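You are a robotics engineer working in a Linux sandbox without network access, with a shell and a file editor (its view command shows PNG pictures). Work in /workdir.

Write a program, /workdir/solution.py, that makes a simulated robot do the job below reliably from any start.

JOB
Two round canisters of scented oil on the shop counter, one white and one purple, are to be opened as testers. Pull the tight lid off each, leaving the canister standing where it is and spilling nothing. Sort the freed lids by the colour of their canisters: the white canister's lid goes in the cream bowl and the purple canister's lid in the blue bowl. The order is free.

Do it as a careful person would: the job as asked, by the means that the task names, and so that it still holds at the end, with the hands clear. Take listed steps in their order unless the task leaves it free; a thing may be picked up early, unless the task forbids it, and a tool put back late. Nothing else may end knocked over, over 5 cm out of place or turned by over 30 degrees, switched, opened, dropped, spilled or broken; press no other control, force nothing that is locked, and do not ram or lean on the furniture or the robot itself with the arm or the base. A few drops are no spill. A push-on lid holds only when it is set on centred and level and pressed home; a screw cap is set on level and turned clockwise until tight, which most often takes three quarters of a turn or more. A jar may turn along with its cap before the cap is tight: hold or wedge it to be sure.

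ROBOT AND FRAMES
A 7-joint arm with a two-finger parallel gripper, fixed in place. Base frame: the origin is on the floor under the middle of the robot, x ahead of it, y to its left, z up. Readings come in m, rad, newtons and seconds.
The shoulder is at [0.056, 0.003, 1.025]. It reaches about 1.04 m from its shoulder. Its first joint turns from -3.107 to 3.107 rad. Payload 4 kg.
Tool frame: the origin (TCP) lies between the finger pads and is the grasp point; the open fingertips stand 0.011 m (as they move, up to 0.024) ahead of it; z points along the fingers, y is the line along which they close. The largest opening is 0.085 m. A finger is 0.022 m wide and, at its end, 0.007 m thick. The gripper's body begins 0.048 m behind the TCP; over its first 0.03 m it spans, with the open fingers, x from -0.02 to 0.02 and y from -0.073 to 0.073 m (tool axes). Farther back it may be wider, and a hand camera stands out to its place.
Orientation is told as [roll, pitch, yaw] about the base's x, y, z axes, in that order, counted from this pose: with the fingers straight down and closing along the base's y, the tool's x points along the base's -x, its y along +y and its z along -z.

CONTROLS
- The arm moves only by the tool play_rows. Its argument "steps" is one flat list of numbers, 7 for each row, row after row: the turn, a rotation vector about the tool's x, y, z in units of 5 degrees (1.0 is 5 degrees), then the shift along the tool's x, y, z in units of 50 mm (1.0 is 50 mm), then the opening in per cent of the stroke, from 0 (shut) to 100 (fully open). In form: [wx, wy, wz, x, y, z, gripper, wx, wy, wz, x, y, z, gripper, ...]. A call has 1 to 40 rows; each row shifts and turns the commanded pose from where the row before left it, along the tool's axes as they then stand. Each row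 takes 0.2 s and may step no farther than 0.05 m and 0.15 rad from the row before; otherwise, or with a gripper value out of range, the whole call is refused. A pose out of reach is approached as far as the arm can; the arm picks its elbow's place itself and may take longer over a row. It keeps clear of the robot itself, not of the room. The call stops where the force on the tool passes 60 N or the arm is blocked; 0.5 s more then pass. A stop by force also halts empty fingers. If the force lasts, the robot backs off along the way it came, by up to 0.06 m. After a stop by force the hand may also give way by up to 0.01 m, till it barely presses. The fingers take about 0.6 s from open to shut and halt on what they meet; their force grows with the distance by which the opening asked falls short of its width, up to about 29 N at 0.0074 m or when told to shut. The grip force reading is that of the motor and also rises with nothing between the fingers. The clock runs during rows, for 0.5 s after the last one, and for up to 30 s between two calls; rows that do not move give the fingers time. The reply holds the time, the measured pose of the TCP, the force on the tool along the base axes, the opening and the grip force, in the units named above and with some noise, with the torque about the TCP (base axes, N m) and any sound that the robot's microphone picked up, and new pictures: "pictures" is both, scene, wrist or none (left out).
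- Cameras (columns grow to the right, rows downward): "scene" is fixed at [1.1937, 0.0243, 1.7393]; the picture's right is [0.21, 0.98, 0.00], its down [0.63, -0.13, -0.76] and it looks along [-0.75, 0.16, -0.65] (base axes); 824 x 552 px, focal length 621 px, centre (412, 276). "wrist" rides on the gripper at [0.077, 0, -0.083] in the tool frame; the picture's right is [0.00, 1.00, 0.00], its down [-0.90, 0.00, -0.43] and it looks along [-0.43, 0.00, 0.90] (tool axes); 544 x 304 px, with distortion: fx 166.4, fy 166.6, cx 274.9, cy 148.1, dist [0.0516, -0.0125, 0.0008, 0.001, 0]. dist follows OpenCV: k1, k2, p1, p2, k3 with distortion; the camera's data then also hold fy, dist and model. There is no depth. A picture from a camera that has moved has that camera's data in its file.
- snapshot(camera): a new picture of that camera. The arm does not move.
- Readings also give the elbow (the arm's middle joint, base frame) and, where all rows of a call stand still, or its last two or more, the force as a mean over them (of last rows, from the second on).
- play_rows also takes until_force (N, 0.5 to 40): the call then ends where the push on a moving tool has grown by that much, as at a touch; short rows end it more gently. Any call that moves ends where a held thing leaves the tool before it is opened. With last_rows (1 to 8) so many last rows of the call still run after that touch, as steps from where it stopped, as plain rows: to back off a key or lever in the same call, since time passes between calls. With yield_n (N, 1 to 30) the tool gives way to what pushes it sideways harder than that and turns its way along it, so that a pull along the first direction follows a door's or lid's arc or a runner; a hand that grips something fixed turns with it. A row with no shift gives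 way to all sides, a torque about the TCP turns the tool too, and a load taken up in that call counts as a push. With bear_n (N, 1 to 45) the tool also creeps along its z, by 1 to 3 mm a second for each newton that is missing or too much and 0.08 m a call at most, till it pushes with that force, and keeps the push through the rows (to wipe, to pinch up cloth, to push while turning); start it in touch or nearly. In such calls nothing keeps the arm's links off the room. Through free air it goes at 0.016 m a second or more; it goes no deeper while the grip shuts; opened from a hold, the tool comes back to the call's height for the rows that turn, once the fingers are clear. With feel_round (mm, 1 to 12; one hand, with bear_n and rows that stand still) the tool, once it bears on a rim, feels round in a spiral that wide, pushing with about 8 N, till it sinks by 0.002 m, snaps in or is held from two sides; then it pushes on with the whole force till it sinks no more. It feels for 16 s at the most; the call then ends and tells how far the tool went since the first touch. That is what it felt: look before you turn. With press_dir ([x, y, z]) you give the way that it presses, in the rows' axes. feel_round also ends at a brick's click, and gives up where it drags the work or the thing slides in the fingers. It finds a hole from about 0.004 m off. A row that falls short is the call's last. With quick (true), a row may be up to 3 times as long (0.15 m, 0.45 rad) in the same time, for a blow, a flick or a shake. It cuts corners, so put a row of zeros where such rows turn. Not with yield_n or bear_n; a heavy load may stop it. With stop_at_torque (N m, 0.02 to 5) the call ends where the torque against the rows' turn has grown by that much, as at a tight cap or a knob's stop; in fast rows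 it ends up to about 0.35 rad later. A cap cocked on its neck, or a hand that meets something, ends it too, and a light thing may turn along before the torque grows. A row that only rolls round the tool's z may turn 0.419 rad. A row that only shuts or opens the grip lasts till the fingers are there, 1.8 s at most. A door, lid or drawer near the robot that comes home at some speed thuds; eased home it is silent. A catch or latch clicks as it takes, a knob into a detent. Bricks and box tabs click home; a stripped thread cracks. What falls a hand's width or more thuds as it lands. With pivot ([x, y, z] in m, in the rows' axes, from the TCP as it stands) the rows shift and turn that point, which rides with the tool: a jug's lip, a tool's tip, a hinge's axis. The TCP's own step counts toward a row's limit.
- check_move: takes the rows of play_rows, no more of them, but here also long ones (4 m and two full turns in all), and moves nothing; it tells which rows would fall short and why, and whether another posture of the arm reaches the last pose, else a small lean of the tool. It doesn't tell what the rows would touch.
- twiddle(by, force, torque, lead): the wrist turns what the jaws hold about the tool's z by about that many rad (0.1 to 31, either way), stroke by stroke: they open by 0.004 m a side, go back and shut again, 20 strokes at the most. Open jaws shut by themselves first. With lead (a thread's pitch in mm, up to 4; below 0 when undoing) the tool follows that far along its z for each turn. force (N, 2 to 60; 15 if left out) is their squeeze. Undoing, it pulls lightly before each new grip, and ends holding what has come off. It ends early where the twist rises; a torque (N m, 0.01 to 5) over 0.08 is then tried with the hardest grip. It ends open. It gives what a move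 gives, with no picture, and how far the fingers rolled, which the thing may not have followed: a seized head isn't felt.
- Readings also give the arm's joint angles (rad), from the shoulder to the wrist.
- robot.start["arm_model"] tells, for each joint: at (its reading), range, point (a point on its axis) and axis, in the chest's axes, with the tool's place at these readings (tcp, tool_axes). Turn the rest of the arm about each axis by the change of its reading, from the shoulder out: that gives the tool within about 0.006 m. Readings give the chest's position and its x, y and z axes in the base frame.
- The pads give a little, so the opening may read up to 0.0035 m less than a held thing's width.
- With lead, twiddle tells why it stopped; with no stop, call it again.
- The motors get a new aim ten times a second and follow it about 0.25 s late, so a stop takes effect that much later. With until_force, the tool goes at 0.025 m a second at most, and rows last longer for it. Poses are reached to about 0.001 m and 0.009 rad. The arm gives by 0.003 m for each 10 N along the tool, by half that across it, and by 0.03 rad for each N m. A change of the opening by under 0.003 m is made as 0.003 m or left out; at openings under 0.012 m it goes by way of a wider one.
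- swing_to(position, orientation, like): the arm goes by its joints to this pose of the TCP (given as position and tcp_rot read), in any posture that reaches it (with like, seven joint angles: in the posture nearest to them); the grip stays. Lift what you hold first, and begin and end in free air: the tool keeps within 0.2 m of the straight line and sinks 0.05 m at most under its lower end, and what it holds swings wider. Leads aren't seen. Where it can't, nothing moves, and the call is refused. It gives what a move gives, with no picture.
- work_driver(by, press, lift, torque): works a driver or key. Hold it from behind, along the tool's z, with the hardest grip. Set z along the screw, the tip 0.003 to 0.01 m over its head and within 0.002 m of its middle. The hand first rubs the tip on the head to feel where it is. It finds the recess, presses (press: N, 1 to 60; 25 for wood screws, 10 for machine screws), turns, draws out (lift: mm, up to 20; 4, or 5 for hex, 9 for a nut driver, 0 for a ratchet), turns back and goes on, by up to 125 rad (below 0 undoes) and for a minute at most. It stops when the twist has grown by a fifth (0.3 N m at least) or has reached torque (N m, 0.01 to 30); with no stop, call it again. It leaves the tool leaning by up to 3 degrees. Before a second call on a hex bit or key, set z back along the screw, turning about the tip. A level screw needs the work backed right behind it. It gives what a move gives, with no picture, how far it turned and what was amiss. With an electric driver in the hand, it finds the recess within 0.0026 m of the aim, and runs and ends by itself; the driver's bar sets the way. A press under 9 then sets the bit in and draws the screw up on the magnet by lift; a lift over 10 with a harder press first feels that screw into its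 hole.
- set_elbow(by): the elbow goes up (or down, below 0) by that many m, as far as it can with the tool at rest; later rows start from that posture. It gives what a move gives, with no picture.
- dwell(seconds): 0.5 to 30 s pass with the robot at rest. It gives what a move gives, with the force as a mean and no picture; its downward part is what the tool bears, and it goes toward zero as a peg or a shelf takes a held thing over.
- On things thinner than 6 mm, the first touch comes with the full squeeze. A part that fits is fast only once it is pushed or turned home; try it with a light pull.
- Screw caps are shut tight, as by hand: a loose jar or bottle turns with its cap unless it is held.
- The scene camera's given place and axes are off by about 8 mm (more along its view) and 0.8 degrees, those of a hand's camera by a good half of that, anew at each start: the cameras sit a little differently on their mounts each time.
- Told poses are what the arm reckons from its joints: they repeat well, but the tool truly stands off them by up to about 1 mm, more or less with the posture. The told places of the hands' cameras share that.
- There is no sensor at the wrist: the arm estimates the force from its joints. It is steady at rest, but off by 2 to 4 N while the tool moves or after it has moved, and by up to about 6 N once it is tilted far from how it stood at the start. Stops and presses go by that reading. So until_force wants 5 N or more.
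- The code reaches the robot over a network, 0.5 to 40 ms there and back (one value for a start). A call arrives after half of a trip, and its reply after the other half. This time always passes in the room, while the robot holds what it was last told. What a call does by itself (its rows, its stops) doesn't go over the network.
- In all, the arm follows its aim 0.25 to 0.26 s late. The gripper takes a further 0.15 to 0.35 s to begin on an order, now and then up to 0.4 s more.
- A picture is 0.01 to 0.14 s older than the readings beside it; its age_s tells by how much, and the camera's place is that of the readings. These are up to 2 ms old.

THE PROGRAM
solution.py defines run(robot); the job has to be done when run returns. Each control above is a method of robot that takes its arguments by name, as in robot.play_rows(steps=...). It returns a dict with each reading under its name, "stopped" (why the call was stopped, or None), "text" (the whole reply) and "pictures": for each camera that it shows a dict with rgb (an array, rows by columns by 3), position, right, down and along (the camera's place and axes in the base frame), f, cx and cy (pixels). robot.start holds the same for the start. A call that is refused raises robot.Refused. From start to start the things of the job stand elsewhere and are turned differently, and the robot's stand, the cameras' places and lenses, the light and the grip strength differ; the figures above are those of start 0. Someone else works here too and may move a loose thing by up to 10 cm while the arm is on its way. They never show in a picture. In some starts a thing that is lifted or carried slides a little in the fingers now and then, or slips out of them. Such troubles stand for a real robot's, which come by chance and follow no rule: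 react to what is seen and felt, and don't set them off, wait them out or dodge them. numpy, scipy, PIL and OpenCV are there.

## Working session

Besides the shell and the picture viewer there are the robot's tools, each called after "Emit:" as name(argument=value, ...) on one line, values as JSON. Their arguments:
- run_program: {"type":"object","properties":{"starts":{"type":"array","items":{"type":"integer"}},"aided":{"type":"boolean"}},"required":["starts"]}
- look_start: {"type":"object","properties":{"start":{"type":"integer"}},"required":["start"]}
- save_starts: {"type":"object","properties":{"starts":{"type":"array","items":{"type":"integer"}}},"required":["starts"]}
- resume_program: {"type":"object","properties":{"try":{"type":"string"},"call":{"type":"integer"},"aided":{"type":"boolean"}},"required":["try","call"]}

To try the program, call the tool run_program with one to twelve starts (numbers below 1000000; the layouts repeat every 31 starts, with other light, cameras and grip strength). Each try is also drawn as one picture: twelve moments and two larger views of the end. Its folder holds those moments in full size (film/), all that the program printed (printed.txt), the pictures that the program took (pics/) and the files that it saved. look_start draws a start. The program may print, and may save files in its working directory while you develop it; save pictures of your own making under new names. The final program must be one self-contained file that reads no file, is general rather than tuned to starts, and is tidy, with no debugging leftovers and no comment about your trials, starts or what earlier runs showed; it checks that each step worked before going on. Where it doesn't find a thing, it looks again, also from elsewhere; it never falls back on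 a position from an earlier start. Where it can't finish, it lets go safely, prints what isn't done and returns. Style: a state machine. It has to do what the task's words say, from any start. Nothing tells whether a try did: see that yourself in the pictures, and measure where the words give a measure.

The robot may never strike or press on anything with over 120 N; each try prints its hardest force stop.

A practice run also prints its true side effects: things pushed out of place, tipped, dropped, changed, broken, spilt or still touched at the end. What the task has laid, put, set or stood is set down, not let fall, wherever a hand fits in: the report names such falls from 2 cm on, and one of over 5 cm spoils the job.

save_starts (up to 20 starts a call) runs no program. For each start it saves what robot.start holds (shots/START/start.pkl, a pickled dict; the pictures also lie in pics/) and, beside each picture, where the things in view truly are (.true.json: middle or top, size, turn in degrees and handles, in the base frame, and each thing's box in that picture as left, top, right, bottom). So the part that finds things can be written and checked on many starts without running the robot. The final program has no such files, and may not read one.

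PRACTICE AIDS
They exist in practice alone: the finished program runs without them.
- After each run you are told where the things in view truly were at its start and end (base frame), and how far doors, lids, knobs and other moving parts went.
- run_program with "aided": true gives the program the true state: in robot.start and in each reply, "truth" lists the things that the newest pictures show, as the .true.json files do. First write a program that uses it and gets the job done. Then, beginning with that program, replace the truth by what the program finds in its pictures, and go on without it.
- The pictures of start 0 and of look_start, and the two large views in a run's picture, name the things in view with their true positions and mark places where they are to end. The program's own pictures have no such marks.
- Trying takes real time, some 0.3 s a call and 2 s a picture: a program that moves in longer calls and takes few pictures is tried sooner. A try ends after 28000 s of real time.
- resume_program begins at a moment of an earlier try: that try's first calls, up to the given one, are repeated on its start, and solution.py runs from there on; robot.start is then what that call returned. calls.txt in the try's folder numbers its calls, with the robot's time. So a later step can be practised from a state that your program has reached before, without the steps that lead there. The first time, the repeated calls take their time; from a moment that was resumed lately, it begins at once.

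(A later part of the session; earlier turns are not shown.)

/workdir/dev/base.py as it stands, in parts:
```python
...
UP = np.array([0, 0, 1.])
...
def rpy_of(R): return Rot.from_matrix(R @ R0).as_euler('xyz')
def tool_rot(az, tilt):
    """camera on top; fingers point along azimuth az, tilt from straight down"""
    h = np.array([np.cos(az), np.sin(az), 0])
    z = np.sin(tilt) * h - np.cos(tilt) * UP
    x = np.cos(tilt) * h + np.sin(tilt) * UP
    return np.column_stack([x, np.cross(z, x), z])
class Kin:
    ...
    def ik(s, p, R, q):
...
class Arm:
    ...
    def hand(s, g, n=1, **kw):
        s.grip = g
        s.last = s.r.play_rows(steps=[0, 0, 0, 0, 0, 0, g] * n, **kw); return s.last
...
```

View /workdir/runs/003_start0/film.png

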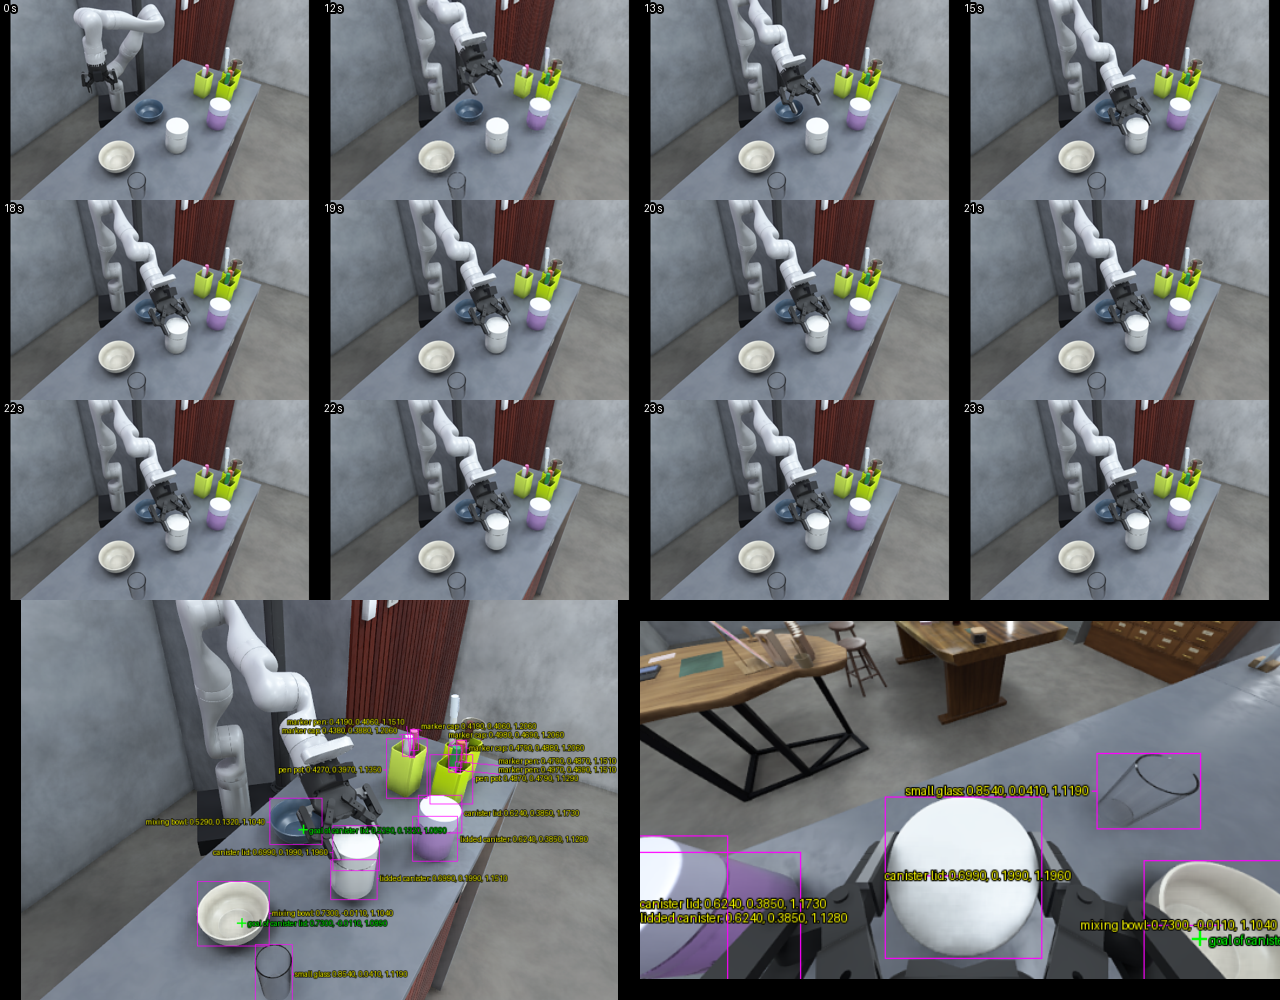

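```bash
cd /workdir; python3 - <<'E'
import cv2,numpy as np
a=cv2.imread('runs/003_start0/pics/014_scene.png')[270:430,380:540]
b=cv2.imread('shots/19/pics/000_scene.png')[240:380,260:560]
c=cv2.imread('runs/003_start0/pics/004_wrist.png'); d=cv2.imread('runs/003_start0/pics/005_wrist.png')
a=cv2.resize(a,(480,480),interpolation=cv2.INTER_CUBIC); b=cv2.resize(b,(1028,480),interpolation=cv2.INTER_CUBIC)
w=cv2.resize(np.hstack([c,d]),(1508,421),interpolation=cv2.INTER_CUBIC)
cv2.imwrite('pics/z.png',np.vstack([np.hstack([a,b]),w]))
E
```

```text
(no output)
```

View /workdir/pics/z.png

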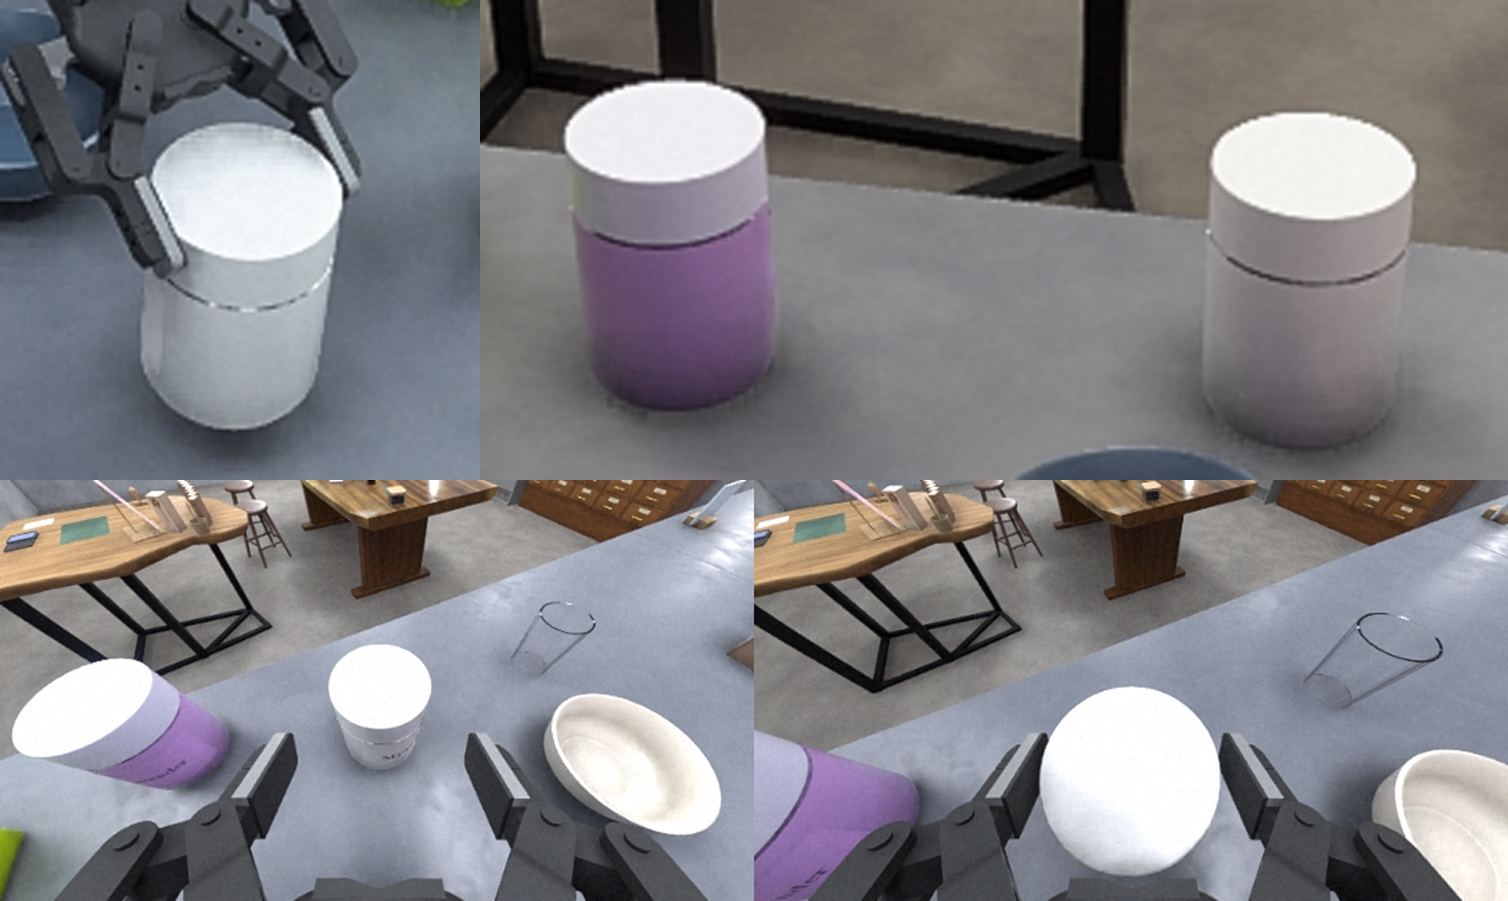

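```bash
cd /workdir; cat >> dev/base.py <<'E'
class Arm2(Arm):
    """tracks the commanded pose"""
    def __init__(s, robot):
        super().__init__(robot); s.cp = s.p; s.cR = s.R
    def path(s, poses, **kw):
        rows = []; p, R = s.cp, s.cR
        v = kw.pop('v', 0.03); w = kw.pop('w', 0.12)
        for (p1, R1) in poses:
            rows += s.rows(np.array(p1), R1, v, w, p0=p, R0_=R); p, R = np.array(p1), R1
        for k in range(0, len(rows), 280):
            s.last = s.r.play_rows(steps=rows[k:k + 280], **kw)
        s.cp, s.cR = p, R
        if s.last['stopped']: s.cp, s.cR = s.p, s.R
        return s.last
    def go(s, p, R=None, **kw): return s.path([(p, s.cR if R is None else R)], **kw)
    def show(s, tag, truth=True):
        l = s.last; o = ''
        if truth and 'truth' in l:
            T = [t for t in l['truth'] if 'canister' in t['name'] and np.hypot(*(np.array(t['centre']) - s.p)[:2]) < 0.07]
            o = ' | '.join('%s %s y%d t%d' % (t['name'][:3], t['centre'], t['yaw'], t['tilt']) for t in T)
        std = ('time_s','position','tcp_rot','ft_force','moment','finger_gap','finger_force','joint angles','elbow','chest','joints allow')
        print(tag, l['position'], 'F', l['ft_force'], 'M', l['moment'], 'g', l['finger_gap'], o, [x for x in l['text'].split('\n') if not x.startswith(std)] or '')
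def turned(p, R, about, rv):
    Q = Rot.from_rotvec(rv).as_matrix()
    return about + Q @ (p - about), Q @ R
E
cat > dev/e2.py <<'E'
def run(robot):
    a = Arm2(robot); a.grip = 0
    p0, Rg = a.cp.copy(), a.cR.copy()
    y = Rg[:, 1]; h = np.cross(UP, y); h *= np.sign(h @ Rg[:, 2])
    a.go(p0 + [0, 0, 0.005], pictures='wrist'); a.show('hang')
    a.last = robot.dwell(seconds=25); a.hand(0, pictures='wrist'); a.show('hung')
    # twist while barely hanging
    for dz in (0.003, 0.001):
        a.path([turned(p0 + dz * UP, Rg, p0, UP * t) for t in (0.2, -0.2, 0.2, -0.2, 0.2)], pictures='wrist'); a.show('twist')
        a.go(p0 + dz * UP, Rg, pictures='wrist'); a.show('twist0')
    a.go(p0, Rg, pictures='wrist'); a.show('down')
    # rock about the pointing direction
    for ang in (0.03, 0.06, 0.09, 0.12, 0, -0.03, -0.06, -0.09, -0.12, 0):
        a.go(*turned(p0, Rg, p0, h * ang), w=0.03, pictures='wrist'); a.show('rock %.2f' % ang)
    a.go(p0 + [0, 0, 0.006], pictures='wrist'); a.show('lift')
    a.go(p0, Rg, pictures='wrist'); a.show('down')
E
cat dev/base.py dev/e2.py > solution.py
```

```text
(no output)
```

Emit:
resume_program(try="003_start0", call=5, aided=true)

```text
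start 0: the program ran to its end; ended at 69 s after 20 calls; force stops 0; side effects: canister a/cap is still touched; picture: runs/004_start0/film.png
truly, at the start (base frame, m): lidded canister middle [0.699, 0.199, 1.128], turned -36.0 degrees; canister lid middle [0.699, 0.199, 1.173], turned -36.0 degrees; mixing bowl middle [0.73, -0.011, 1.104], turned -148.0 degrees; lidded canister middle [0.624, 0.385, 1.128], turned -49.0 degrees; canister lid middle [0.624, 0.385, 1.173], turned -49.0 degrees; mixing bowl middle [0.529, 0.132, 1.104], turned -15.0 degrees
truly, at the end (base frame, m): lidded canister middle [0.7, 0.198, 1.128], turned -36.0 degrees; canister lid middle [0.7, 0.198, 1.174], turned -36.0 degrees; mixing bowl middle [0.73, -0.011, 1.104], turned -148.0 degrees; lidded canister middle [0.624, 0.385, 1.128], turned -49.0 degrees; canister lid middle [0.624, 0.385, 1.173], turned -49.0 degrees; mixing bowl middle [0.529, 0.132, 1.104], turned -15.0 degrees; small glass middle [0.854, 0.041, 1.119], turned 135.0 degrees; marker cap middle [0.438, 0.388, 1.206], turned 135.0 degrees; marker cap middle [0.498, 0.469, 1.206], turned 135.0 degrees; marker pen middle [0.497, 0.469, 1.151], turned 135.0 degrees; pen pot middle [0.427, 0.397, 1.135], turned 125.0 degrees; marker cap middle [0.419, 0.406, 1.206], turned 135.0 degrees; marker pen middle [0.419, 0.406, 1.151], turned 135.0 degrees; pen pot middle [0.487, 0.479, 1.129], turned 125.0 degrees; marker cap middle [0.479, 0.488, 1.206], turned 135.0 degrees; marker pen middle [0.479, 0.487, 1.151], turned 135.0 degrees
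4, 0.39] g 0.0756 lid [0.699, 0.199, 1.13] y-25 t0 | can [0.699, 0.199, 1.175] y-25 t0 
twist0 [0.6997, 0.1987, 1.1806] F [0.1, 0.8, -2.5] M [-0.14, 0.22, 0.1] g 0.0756 lid [0.7, 0.198, 1.129] y-36 t0 | can [0.7, 0.199, 1.174] y-36 t0 
twist [0.6994, 0.1989, 1.1795] F [0.5, 0.7, 1.7] M [-0.03, 0.45, 0.22] g 0.0756 lid [0.699, 0.198, 1.128] y-25 t0 | can [0.699, 0.198, 1.173] y-25 t0 
twist0 [0.6997, 0.1987, 1.1795] F [0.4, 0.3, 2.1] M [0.07, 0.46, 0.12] g 0.0756 lid [0.7, 0.198, 1.128] y-36 t0 | can [0.7, 0.198, 1.173] y-36 t0 
down [0.6997, 0.1986, 1.1795] F [0.5, -0.3, 3.7] M [0.07, 0.45, 0.14] g 0.0756 lid [0.7, 0.198, 1.128] y-36 t0 | can [0.7, 0.198, 1.173] y-36 t0 
rock 0.03 [0.6994, 0.1989, 1.1791] F [1.5, 0.7, 2.1] M [-0.01, 0.52, 0.23] g 0.0756 lid [0.7, 0.198, 1.128] y-36 t0 | can [0.7, 0.199, 1.173] y-36 t1 ['heard: pop']
rock 0.06 [0.6997, 0.198, 1.1814] F [1.3, -0.1, 4.4] M [-0.09, 0.36, 0.12] g 0.0756 lid [0.7, 0.198, 1.128] y-36 t0 | can [0.7, 0.198, 1.175] y-36 t3 
rock 0.09 [0.7001, 0.1975, 1.1819] F [0.6, -1.4, 5.4] M [-0.13, 0.37, 0.19] g 0.0756 lid [0.7, 0.198, 1.128] y-36 t0 | can [0.7, 0.198, 1.175] y-36 t5 
rock 0.12 [0.6999, 0.1968, 1.1824] F [1.6, -1.2, 6.1] M [-0.17, 0.36, 0.1] g 0.0756 lid [0.7, 0.198, 1.128] y-36 t0 | can [0.7, 0.197, 1.176] y-36 t6 
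rock 0.00 [0.6995, 0.1988, 1.1806] F [1.0, 0.2, 4.9] M [-0.01, 0.45, 0.25] g 0.0756 lid [0.7, 0.198, 1.128] y-36 t0 | can [0.7, 0.198, 1.174] y-36 t0 
rock -0.03 [0.6992, 0.1992, 1.181] F [1.8, 0.4, 5.7] M [0.06, 0.33, 0.25] g 0.0756 lid [0.7, 0.198, 1.128] y-36 t0 | can [0.7, 0.199, 1.175] y-36 t2 
rock -0.06 [0.6999, 0.1992, 1.1815] F [0.3, 0.9, 5.4] M [0.04, 0.24, 0.25] g 0.0756 lid [0.7, 0.198, 1.128] y-36 t0 | can [0.7, 0.199, 1.175] y-36 t4 
rock -0.09 [0.6995, 0.1997, 1.1819] F [0.7, 0.3, 5.5] M [0.16, 0.25, 0.39] g 0.0756 lid [0.7, 0.198, 1.128] y-36 t0 | can [0.699, 0.199, 1.176] y-36 t5 
rock -0.12 [0.6991, 0.2002, 1.1822] F [0.7, 1.5, 6.3] M [0.15, 0.43, 0.28] g 0.0756 lid [0.7, 0.198, 1.128] y-36 t0 | can [0.699, 0.199, 1.176] y-36 t7 
rock 0.00 [0.6994, 0.1986, 1.1804] F [2.3, 0.5, 4.8] M [-0.23, 0.59, 0.31] g 0.0756 lid [0.7, 0.198, 1.128] y-36 t0 | can [0.699, 0.198, 1.174] y-36 t0 
lift [0.6991, 0.1989, 1.184] F [2.3, 1.1, 1.7] M [-0.2, 0.5, 0.24] g 0.0756 lid [0.7, 0.198, 1.128] y-36 t0 | can [0.699, 0.199, 1.177] y-36 t0 
down [0.6995, 0.1983, 1.1803] F [2.0, 0.8, 5.4] M [-0.15, 0.61, 0.3] g 0.0756 lid [0.7, 0.198, 1.128] y-36 t0 | can [0.7, 0.198, 1.174] y-36 t0
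```

```bash
cd /workdir; head -8 runs/004_start0/printed.txt | cut -c1-260; cat > dev/e3.py <<'E'
def run(robot):
    a = Arm2(robot); a.grip = 0
    p0, Rg = a.cp.copy(), a.cR.copy()
    y = Rg[:, 1]; h = np.cross(UP, y); h *= np.sign(h @ Rg[:, 2])
    for ang in (0.01, 0.02, 0.03, 0.04, 0.06, 0.08, 0.1, 0.12, 0, -0.03, -0.06, -0.09, -0.12, 0):
        a.go(*turned(p0, Rg, p0, h * ang), w=0.03, pictures='wrist'); a.show('rock %.2f' % ang)
        if 'pop' in a.last['text']: print(a.last.keys()); break
    a.go(p0 + [0, 0, 0.006], Rg, pictures='wrist'); a.show('lift')
    a.go(p0, Rg, pictures='wrist'); a.show('down')
E
cat dev/base.py dev/e3.py > solution.py
```

```text
hang [0.6992, 0.1993, 1.1818] F [0.6, 0.4, -1.8] M [-0.14, 0.3, 0.21] g 0.0756 lid [0.699, 0.199, 1.13] y-37 t0 | can [0.699, 0.199, 1.176] y-37 t0 
hung [0.6995, 0.1989, 1.1828] F [0.5, 0.5, -2.1] M [-0.09, 0.27, 0.17] g 0.0756 lid [0.7, 0.199, 1.131] y-37 t0 | can [0.7, 0.199, 1.177] y-37 t0 ['mean force: [0.52, 0.63, -2.12]']
twist [0.699, 0.1994, 1.1811] F [1.1, 0.0, -3.8] M [-0.09, 0.34, 0.39] g 0.0756 lid [0.699, 0.199, 1.13] y-25 t0 | can [0.699, 0.199, 1.175] y-25 t0 
twist0 [0.6997, 0.1987, 1.1806] F [0.1, 0.8, -2.5] M [-0.14, 0.22, 0.1] g 0.0756 lid [0.7, 0.198, 1.129] y-36 t0 | can [0.7, 0.199, 1.174] y-36 t0 
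twist [0.6994, 0.1989, 1.1795] F [0.5, 0.7, 1.7] M [-0.03, 0.45, 0.22] g 0.0756 lid [0.699, 0.198, 1.128] y-25 t0 | can [0.699, 0.198, 1.173] y-25 t0 
twist0 [0.6997, 0.1987, 1.1795] F [0.4, 0.3, 2.1] M [0.07, 0.46, 0.12] g 0.0756 lid [0.7, 0.198, 1.128] y-36 t0 | can [0.7, 0.198, 1.173] y-36 t0 
down [0.6997, 0.1986, 1.1795] F [0.5, -0.3, 3.7] M [0.07, 0.45, 0.14] g 0.0756 lid [0.7, 0.198, 1.128] y-36 t0 | can [0.7, 0.198, 1.173] y-36 t0 
rock 0.03 [0.6994, 0.1989, 1.1791] F [1.5, 0.7, 2.1] M [-0.01, 0.52, 0.23] g 0.0756 lid [0.7, 0.198, 1.128] y-36 t0 | can [0.7, 0.199, 1.173] y-36 t1 ['heard: pop']
```

Emit:
resume_program(try="003_start0", call=5, aided=true)

```text
start 0: the program ran to its end; ended at 21 s after 5 calls; force stops 0; side effects: canister a/cap is still touched; picture: runs/005_start0/film.png
truly, at the start (base frame, m): lidded canister middle [0.699, 0.199, 1.128], turned -36.0 degrees; canister lid middle [0.699, 0.199, 1.173], turned -36.0 degrees; mixing bowl middle [0.73, -0.011, 1.104], turned -148.0 degrees; lidded canister middle [0.624, 0.385, 1.128], turned -49.0 degrees; canister lid middle [0.624, 0.385, 1.173], turned -49.0 degrees; mixing bowl middle [0.529, 0.132, 1.104], turned -15.0 degrees
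truly, at the end (base frame, m): lidded canister middle [0.699, 0.199, 1.128], turned -37.0 degrees; canister lid middle [0.699, 0.199, 1.174], turned -37.0 degrees; mixing bowl middle [0.73, -0.011, 1.104], turned -148.0 degrees; lidded canister middle [0.624, 0.385, 1.128], turned -49.0 degrees; canister lid middle [0.624, 0.385, 1.173], turned -49.0 degrees; mixing bowl middle [0.529, 0.132, 1.104], turned -15.0 degrees; small glass middle [0.854, 0.041, 1.119], turned 135.0 degrees; marker cap middle [0.438, 0.388, 1.206], turned 135.0 degrees; marker cap middle [0.498, 0.469, 1.206], turned 135.0 degrees; marker pen middle [0.497, 0.469, 1.151], turned 135.0 degrees; pen pot middle [0.427, 0.397, 1.135], turned 125.0 degrees; marker cap middle [0.419, 0.406, 1.206], turned 135.0 degrees; marker pen middle [0.419, 0.406, 1.151], turned 135.0 degrees; pen pot middle [0.487, 0.479, 1.129], turned 125.0 degrees; marker cap middle [0.479, 0.488, 1.206], turned 135.0 degrees; marker pen middle [0.479, 0.487, 1.151], turned 135.0 degrees
rock 0.01 [0.6992, 0.1992, 1.179] F [0.1, 0.4, 2.1] M [-0.26, 0.28, 0.2] g 0.0756 lid [0.699, 0.199, 1.128] y-37 t0 | can [0.699, 0.199, 1.173] y-37 t0 
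rock 0.02 [0.6994, 0.1987, 1.1792] F [0.8, 0.0, 1.8] M [-0.23, 0.18, 0.27] g 0.0756 lid [0.699, 0.199, 1.128] y-37 t0 | can [0.699, 0.198, 1.173] y-37 t1 
rock 0.03 [0.6992, 0.199, 1.1806] F [0.3, 1.2, 4.0] M [-0.09, 0.32, 0.19] g 0.0756 lid [0.699, 0.199, 1.128] y-37 t0 | can [0.699, 0.199, 1.175] y-37 t2 ['heard: pop']
dict_keys(['stopped', 'text', 'time_s', 'position', 'tcp_rot', 'ft_force', 'moment', 'finger_gap', 'finger_force', 'joint angles', 'elbow', "joints allow a turn about the tool's z of", 'chest position', 'chest axes', 'heard', 'truth', 'pictures'])
lift [0.6991, 0.1989, 1.1847] F [0.9, 0.5, 1.7] M [0.03, 0.36, 0.15] g 0.0756 lid [0.699, 0.199, 1.128] y-37 t0 | can [0.699, 0.199, 1.179] y-37 t0 
down [0.6992, 0.1995, 1.1803] F [0.8, 0.4, 3.8] M [-0.08, 0.32, 0.27] g 0.0756 lid [0.699, 0.199, 1.128] y-37 t0 | can [0.699, 0.199, 1.174] y-37 t0
```

```bash
cd /workdir
cat > dev/e4.py <<'E'
SH = np.array([0.056, 0.0, 1.025])
def need_tilt(p, lo=25):
    r = np.hypot(*(p - SH)[:2])
    for t in np.radians(np.arange(lo, 80, 1.)):
        if np.hypot(r - 0.31 * np.sin(t), p[2] - SH[2] + 0.31 * np.cos(t)) < 0.712: return t
    return t
def azi(p): return np.arctan2(p[1], p[0] - SH[0])
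def run(robot):
    a = Arm2(robot); k = Kin(robot.start); log = []
    def snap(tag, cams='both'):
        a.hand(a.grip, pictures=cams); a.show(tag)
        log.append(dict(tag=tag, **{q: a.last[q] for q in ('pictures', 'truth', 'position', 'tcp_rot', 'finger_gap')}))
        return a.last['truth']
    def near(T, name, p): return min((np.array(t['centre']) for t in T if t['name'] == name), key=lambda c: np.linalg.norm(c - p))
    T = robot.start['truth']
    lids = [np.array(t['centre']) for t in T if t['name'] == 'canister lid']
    bowls = [np.array(t['centre']) for t in T if t['name'] == 'mixing bowl']
    a.go(a.cp + [0, 0, 0.11]); a.show('up')
    az = azi(a.cp); ax = np.array([-np.sin(az), np.cos(az), 0])
    a.go(a.cp + [0.04 * np.cos(az), 0.04 * np.sin(az), 0.16], Rot.from_rotvec(-0.6 * ax).as_matrix() @ a.cR); a.show('up2'); print(a.last['joint angles'])
    mid = np.mean(lids + bowls, axis=0); az = azi(mid); R = tool_rot(az, np.radians(45))
    p = SH + [0.42 * np.cos(az), 0.42 * np.sin(az), 0]; p[2] = 1.39
    q = k.ik(p, R, [az, 0, 0, 1.5, 0, 0.8, 0])
    a.last = robot.swing_to(position=list(p), orientation=list(rpy_of(R)), like=list(q)); a.cp, a.cR = p, R; a.show('swing'); print(q, a.last['joint angles'], a.last['time_s'])
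    T = snap('survey')
    for c, b in zip(lids, bowls):
        c = near(T, 'canister lid', c); b = near(T, 'mixing bowl', b)
        tilt = max(need_tilt(c + [0, 0, 0.06]), need_tilt(b + [0, 0, 0.06]))
        print('tilt', np.degrees(tilt))
        for n in range(3):
            az = azi(c); R = tool_rot(az, tilt); h = np.array([np.cos(az), np.sin(az), 0])
            g = np.r_[c[:2], 1.181]; hov = g - 0.07 * h + 0.09 * UP
            a.go(hov, R); T = snap('hover'); c2 = near(T, 'canister lid', c)
            moved = np.linalg.norm(c2 - c) > 0.003; c = c2
            if not moved: break
            print('MOVED')
        if len(log) < 4:
            for roll in (0.6, -0.6):
                ab = g
                a.go(hov, R @ Rot.from_rotvec([0, 0, roll]).as_matrix()); snap('roll', 'wrist')
            a.go(hov, R)
        a.go(g - 0.04 * h + 0.025 * UP, R); T = snap('pre', 'wrist'); c2 = near(T, 'canister lid', c)
        if np.linalg.norm(c2 - c) > 0.003: print('MOVED LATE', c2 - c); break
        a.path([(g - 0.025 * h, R), (g, R)], v=0.01); snap('at', 'wrist')
        a.hand(0); a.show('shut')
        for ang in (0.03, 0.05, -0.03, -0.05, 0.08, -0.08):
            a.go(*turned(g, R, g, h * ang), w=0.03); a.show('rock %.2f' % ang)
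            if 'pop' in a.last['text']: print(repr(a.last['heard'])); break
        else:
            a.go(g, R); a.hand(100); print('NO POP'); break
        a.path([(g + 0.004 * UP, R), (g + 0.045 * UP, R)], v=0.008); T = snap('lifted')
        b = near(T, 'mixing bowl', b)
        az = azi(b); R = tool_rot(az, tilt); h = np.array([np.cos(az), np.sin(az), 0])
        a.go(np.r_[b[:2], 1.226] - 0.11 * h, R, v=0.02); T = snap('lookbowl'); b2 = near(T, 'mixing bowl', b)
        if np.linalg.norm(b2 - b) > 0.003: print('BOWL MOVED', b2 - b)
        b = b2
        a.path([(np.r_[b[:2], 1.226], R), (np.r_[b[:2], 1.16], R)], v=0.02); snap('over')
        a.go(np.r_[b[:2], 1.105], v=0.01, until_force=5); snap('down', 'wrist')
        a.go(a.p + 0.002 * UP); a.hand(97); snap('open', 'wrist')
        a.go(a.cp + 0.05 * UP, v=0.01); a.grip = 100; a.go(np.r_[b[:2], 1.27] - 0.07 * h); T = snap('left')
        print([(t['centre'], t['tilt']) for t in T if t['name'] == 'mixing bowl'], b)
    pickle.dump(log, open('log.pkl', 'wb'))
E
cat dev/base.py dev/e4.py > solution.py
```

```text
(no output)
```

Emit:
run_program(starts=[2], aided=true)

```text
start 2: the program ran to its end; ended at 61 s after 37 calls; force stops 0; side effects: bowl was pushed out of place; canister b was pushed out of place; pen pot was pushed out of place; canister a/cap was dropped, not set down; canister lid was let fall 10 cm into its place; picture: runs/006_start2/film.png
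truly, at the start (base frame, m): lidded canister middle [0.878, 0.157, 1.128], turned -114.0 degrees; canister lid middle [0.878, 0.157, 1.173], turned -114.0 degrees; mixing bowl middle [0.796, -0.109, 1.104], turned -27.0 degrees; lidded canister middle [0.706, 0.24, 1.128], turned -105.0 degrees; canister lid middle [0.706, 0.24, 1.173], turned -105.0 degrees; mixing bowl middle [0.62, 0.011, 1.104], turned -114.0 degrees; pen pot middle [0.599, 0.278, 1.135], turned 125.0 degrees; marker cap middle [0.609, 0.269, 1.206], turned 135.0 degrees; marker cap middle [0.591, 0.287, 1.206], turned 135.0 degrees; marker pen middle [0.669, 0.349, 1.151], turned 135.0 degrees; marker pen middle [0.584, 0.387, 1.183], turned 135.0 degrees; pen pot middle [0.659, 0.359, 1.129], turned 125.0 degrees; marker cap middle [0.669, 0.35, 1.206], turned 135.0 degrees; marker cap middle [0.651, 0.368, 1.206], turned 135.0 degrees; marker cap middle [0.576, 0.378, 1.27], turned 135.0 degrees; pen pot middle [0.59, 0.414, 1.129], turned 125.0 degrees
truly, at the end (base frame, m): lidded canister middle [0.879, 0.157, 1.128], turned -115.0 degrees; canister lid middle [0.651, 0.242, 1.108], turned -79.0 degrees; mixing bowl middle [0.649, 0.246, 1.104], turned 12.0 degrees; lidded canister middle [0.757, 0.257, 1.128], turned -99.0 degrees; canister lid middle [0.757, 0.257, 1.173], turned -99.0 degrees; mixing bowl middle [0.62, 0.011, 1.104], turned -114.0 degrees; marker cap middle [0.669, 0.35, 1.206], turned 135.0 degrees; marker pen middle [0.669, 0.349, 1.151], turned 135.0 degrees; marker cap middle [0.651, 0.368, 1.206], turned 135.0 degrees; marker pen middle [0.651, 0.368, 1.151], turned 135.0 degrees; pen pot middle [0.659, 0.359, 1.129], turned 125.0 degrees; marker pen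 middle [0.566, 0.35, 1.151], turned -176.0 degrees; marker cap middle [0.557, 0.36, 1.204], turned -176.0 degrees; pen pot middle [0.559, 0.34, 1.135], turned 171.0 degrees; marker pen middle [0.584, 0.387, 1.183], turned 135.0 degrees; marker cap middle [0.54, 0.363, 1.202], turned -170.0 degrees
, -0.3, -2.3] M [0.19, -0.44, 0.21] g 0.0853 lid [0.878, 0.157, 1.128] y-114 t0 | can [0.878, 0.157, 1.173] y-114 t0 ['mean force: [-1.93, -0.23, -2.33]']
at [0.8778, 0.157, 1.1816] F [-2.7, 1.9, -2.8] M [-0.08, -0.82, 0.03] g 0.0853 lid [0.878, 0.157, 1.128] y-114 t0 | can [0.878, 0.157, 1.173] y-114 t0 ['mean force: [-2.71, 1.95, -2.82]']
shut [0.8778, 0.157, 1.1805] F [-4.5, 0.8, -3.2] M [0.05, -0.86, 0.13] g 0.0757 lid [0.878, 0.157, 1.128] y-115 t0 | can [0.878, 0.157, 1.173] y-115 t0 ['mean force: [-3.83, 0.96, -2.94]']
rock 0.03 [0.8781, 0.1566, 1.181] F [-2.9, -2.2, -2.3] M [0.07, -0.61, 0.26] g 0.0757 lid [0.879, 0.158, 1.128] y-115 t1 | can [0.879, 0.157, 1.174] y-115 t1 
rock 0.05 [0.878, 0.156, 1.1816] F [-3.0, -0.7, -2.5] M [-0.07, -0.66, 0.0] g 0.0757 lid [0.878, 0.158, 1.129] y-115 t2 | can [0.879, 0.156, 1.174] y-115 t2 
rock -0.03 [0.8781, 0.1569, 1.1824] F [-1.8, 1.3, -0.7] M [0.06, -0.7, 0.09] g 0.0757 lid [0.879, 0.157, 1.128] y-115 t0 | can [0.879, 0.157, 1.175] y-115 t2 ['heard: pop']
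'pop'
lifted [0.8784, 0.1568, 1.227] F [-3.4, 0.0, -2.7] M [0.02, -0.71, 0.31] g 0.0757 lid [0.879, 0.157, 1.128] y-115 t0 | can [0.879, 0.157, 1.219] y-115 t1 ['mean force: [-3.39, 0.05, -2.71]']
lookbowl [0.6876, -0.0929, 1.2263] F [-3.4, 0.1, -2.0] M [0.06, -0.68, 0.34] g 0.0757 can [0.688, -0.093, 1.219] y-134 t0 ['mean force: [-2.71, 0.35, -2.25]']
over [0.7963, -0.1092, 1.1602] F [-0.9, 0.1, -1.3] M [0.04, -0.4, 0.41] g 0.0757 can [0.795, -0.109, 1.153] y-137 t0 ['mean force: [-0.86, 0.14, -1.24]']
down [0.7963, -0.1093, 1.1269] F [-3.5, -0.5, -1.0] M [0.05, -0.69, 0.47] g 0.0757 can [0.795, -0.109, 1.119] y-137 t0 ['mean force: [-3.37, -0.52, -0.91]']
open [0.796, -0.1085, 1.1295] F [-2.9, -1.4, -3.0] M [0.16, -0.61, 0.5] g 0.0824 can [0.793, -0.108, 1.11] y-137 t1 ['mean force: [-3.17, -2.28, -2.97]']
left [0.7267, -0.0983, 1.2705] F [-0.8, -0.7, -1.9] M [0.11, -0.29, 0.44] g 0.0847 can [0.723, -0.096, 1.252] y-137 t2 ['mean force: [-0.97, -0.58, -2.13]']
[([0.724, -0.096, 1.246], 1), ([0.62, 0.011, 1.104], 0)] [ 0.796 -0.109  1.104]
tilt 32.0
hover [0.6403, 0.2162, 1.2718] F [-0.7, -0.6, -4.1] M [0.12, -0.33, 0.08] g 0.0847 can [0.63, 0.214, 1.256] y-106 t21 | lid [0.706, 0.24, 1.128] y-105 t0 | can [0.706, 0.24, 1.173] y-105 t0 ['mean force: [-0.79, -0.73, -4.1]']
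pre [0.6678, 0.2269, 1.2074] F [-1.4, -1.1, -2.9] M [0.17, -0.43, 0.12] g 0.0853 can [0.651, 0.242, 1.108] y-79 t8 ['mean force: [-1.9, -0.73, -2.41]']
MOVED LATE [0.051 0.017 0.   ]
```

```bash
cd /workdir; ls runs/006_start2; head -12 runs/006_start2/printed.txt | cut -c1-200; python3 - <<'E'
import pickle,cv2,numpy as np,glob
f=glob.glob('runs/006_start2/**/log.pkl',recursive=True); print(f)
L=pickle.load(open(f[0],'rb'))
ims=[]
for l in L[:12]:
    im=l['pictures']['wrist']['rgb'][:,:,::-1].copy(); cv2.putText(im,l['tag'],(5,20),0,.7,(0,0,255),2); ims.append(im)
cv2.imwrite('pics/z.png',np.vstack([np.hstack(ims[i:i+3]) for i in (0,3,6,9)]))
E
```

```text
calls.txt
film
film.png
log.pkl
pics
printed.txt
solution.py
up [0.492, 0.0713, 1.2391] F [-0.6, -1.1, -1.5] M [0.08, -0.1, 0.1] g 0.0853  
up2 [0.5311, 0.0779, 1.3997] F [-3.7, -0.8, -4.2] M [0.06, -0.94, 0.12] g 0.0853  
[-0.175, 0.223, -0.609, 0.604, 0.255, 1.752, 2.885]
swing [0.4733, 0.0451, 1.3904] F [-3.2, 1.4, -1.9] M [-0.03, -0.62, 0.03] g 0.0853  
[ 0.1081 -0.1626  0.0033  1.1673 -0.0013  1.3516  0.0024] [0.075, -0.164, -0.017, 1.168, -0.016, 1.351, 0.014] 12.0
survey [0.4734, 0.0453, 1.3902] F [-3.1, 1.4, -1.9] M [-0.04, -0.62, 0.02] g 0.0853  ['mean force: [-3.17, 1.42, -1.95]']
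tilt 53.0
hover [0.8091, 0.1436, 1.2706] F [-1.6, 0.0, -2.1] M [0.09, -0.47, 0.21] g 0.0853  ['mean force: [-1.58, 0.08, -2.16]']
roll [0.8091, 0.144, 1.271] F [-2.4, -1.8, -2.7] M [0.31, -0.62, 0.3] g 0.0853  ['mean force: [-2.35, -1.8, -2.75]']
roll [0.8088, 0.1436, 1.2711] F [-1.9, 0.3, -4.3] M [0.06, -0.84, 0.06] g 0.0853  ['mean force: [-1.88, 0.22, -4.3]']
pre [0.8389, 0.1499, 1.2062] F [-1.9, -0.3, -2.3] M [0.19, -0.44, 0.21] g 0.0853 lid [0.878, 0.157, 1.128] y-114 t0 | can [0.878, 0.157, 1.173] y-114 t0 ['mean force: [-1.93, -0.23, -2.33]']
at [0.8778, 0.157, 1.1816] F [-2.7, 1.9, -2.8] M [-0.08, -0.82, 0.03] g 0.0853 lid [0.878, 0.157, 1.128] y-114 t0 | can [0.878, 0.157, 1.173] y-114 t0 ['mean force: [-2.71, 1.95, -2.82]']
['runs/006_start2/log.pkl']
```

View /workdir/pics/z.png

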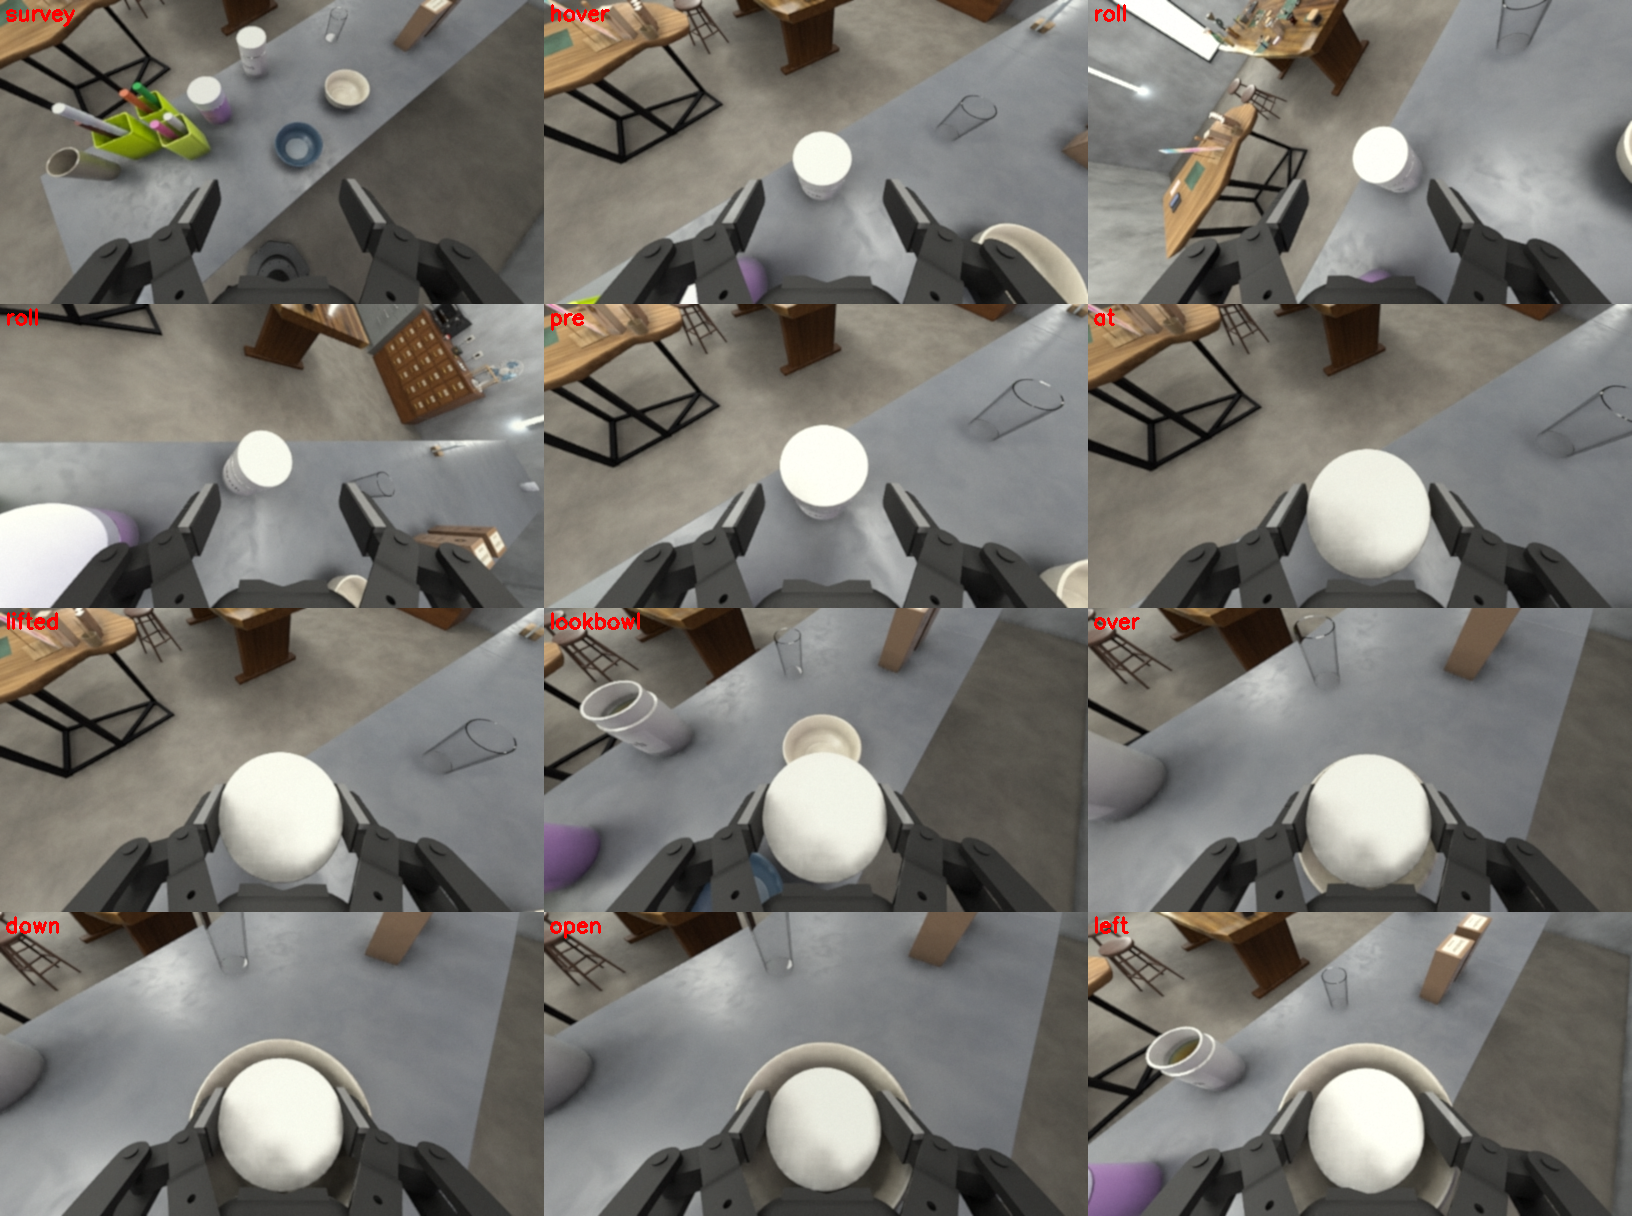

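```bash
cd /workdir
cat runs/006_start2/calls.txt | tr '\n' ';' | sed 's/ play_rows//g'; grep -n "" runs/006_start2/printed.txt | cut -c1-30 | head -30 | tr '\n' ';'
cat > dev/e5.py <<'E'
def run(robot):
    a = Arm2(robot); a.grip = 0
    g, R = a.cp.copy(), a.cR.copy()
    y = R[:, 1]; h = np.cross(UP, y); h *= np.sign(h @ R[:, 2])
    for press in (0.001, 0.002, 0.003):
        gp = g - press * UP
        a.go(gp, R, pictures='wrist'); a.show('press')
        for ang in (0.015, 0.03, 0.045, 0.06, 0.08):
            a.go(*turned(gp, R, gp, h * ang), w=0.03, pictures='wrist'); a.show('rock %.3f' % ang)
            if 'pop' in a.last['text']: break
        a.go(g + 0.002 * UP, R, pictures='wrist'); a.show('level')
        for d in (0, 0.002, 0.004, 0.006, 0.008):
            a.go(g - d * UP, R, pictures='wrist'); a.show('seat %.3f' % d)
            if 'heard' in a.last: break
E
cat dev/base.py dev/e5.py > solution.py
```

```text
1 1.4 s;2 3.0 s;3 12.0 s swing_to;4 12.7 s;5 16.0 s;6 16.7 s;7 18.6 s;8 19.3 s;9 21.8 s;10 22.5 s;11 24.0 s;12 25.1 s;13 25.8 s;14 27.5 s;15 28.2 s;16 30.0 s;17 31.1 s;18 31.9 s;19 33.8 s;20 36.4 s;21 37.1 s;22 41.0 s;23 41.7 s;24 45.0 s;25 45.7 s;26 48.1 s;27 48.8 s;28 49.6 s;29 51.4 s;30 52.1 s;31 53.8 s;32 55.1 s;33 55.9 s;34 58.6 s;35 59.3 s;36 60.4 s;37 61.3 s;1:up [0.492, 0.0713, 1.2391] F;2:up2 [0.5311, 0.0779, 1.3997];3:[-0.175, 0.223, -0.609, 0.60;4:swing [0.4733, 0.0451, 1.390;5:[ 0.1081 -0.1626  0.0033  1.;6:survey [0.4734, 0.0453, 1.39;7:tilt 53.0;8:hover [0.8091, 0.1436, 1.270;9:roll [0.8091, 0.144, 1.271] ;10:roll [0.8088, 0.1436, 1.271;11:pre [0.8389, 0.1499, 1.2062;12:at [0.8778, 0.157, 1.1816] ;13:shut [0.8778, 0.157, 1.1805;14:rock 0.03 [0.8781, 0.1566, ;15:rock 0.05 [0.878, 0.156, 1.;16:rock -0.03 [0.8781, 0.1569,;17:'pop';18:lifted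 [0.8784, 0.1568, 1.2;19:lookbowl [0.6876, -0.0929, ;20:over [0.7963, -0.1092, 1.16;21:down [0.7963, -0.1093, 1.12;22:open [0.796, -0.1085, 1.129;23:left [0.7267, -0.0983, 1.27;24:[([0.724, -0.096, 1.246], 1;25:tilt 32.0;26:hover [0.6403, 0.2162, 1.27;27:pre [0.6678, 0.2269, 1.2074;28:MOVED LATE [0.051 0.017 0. ;
```

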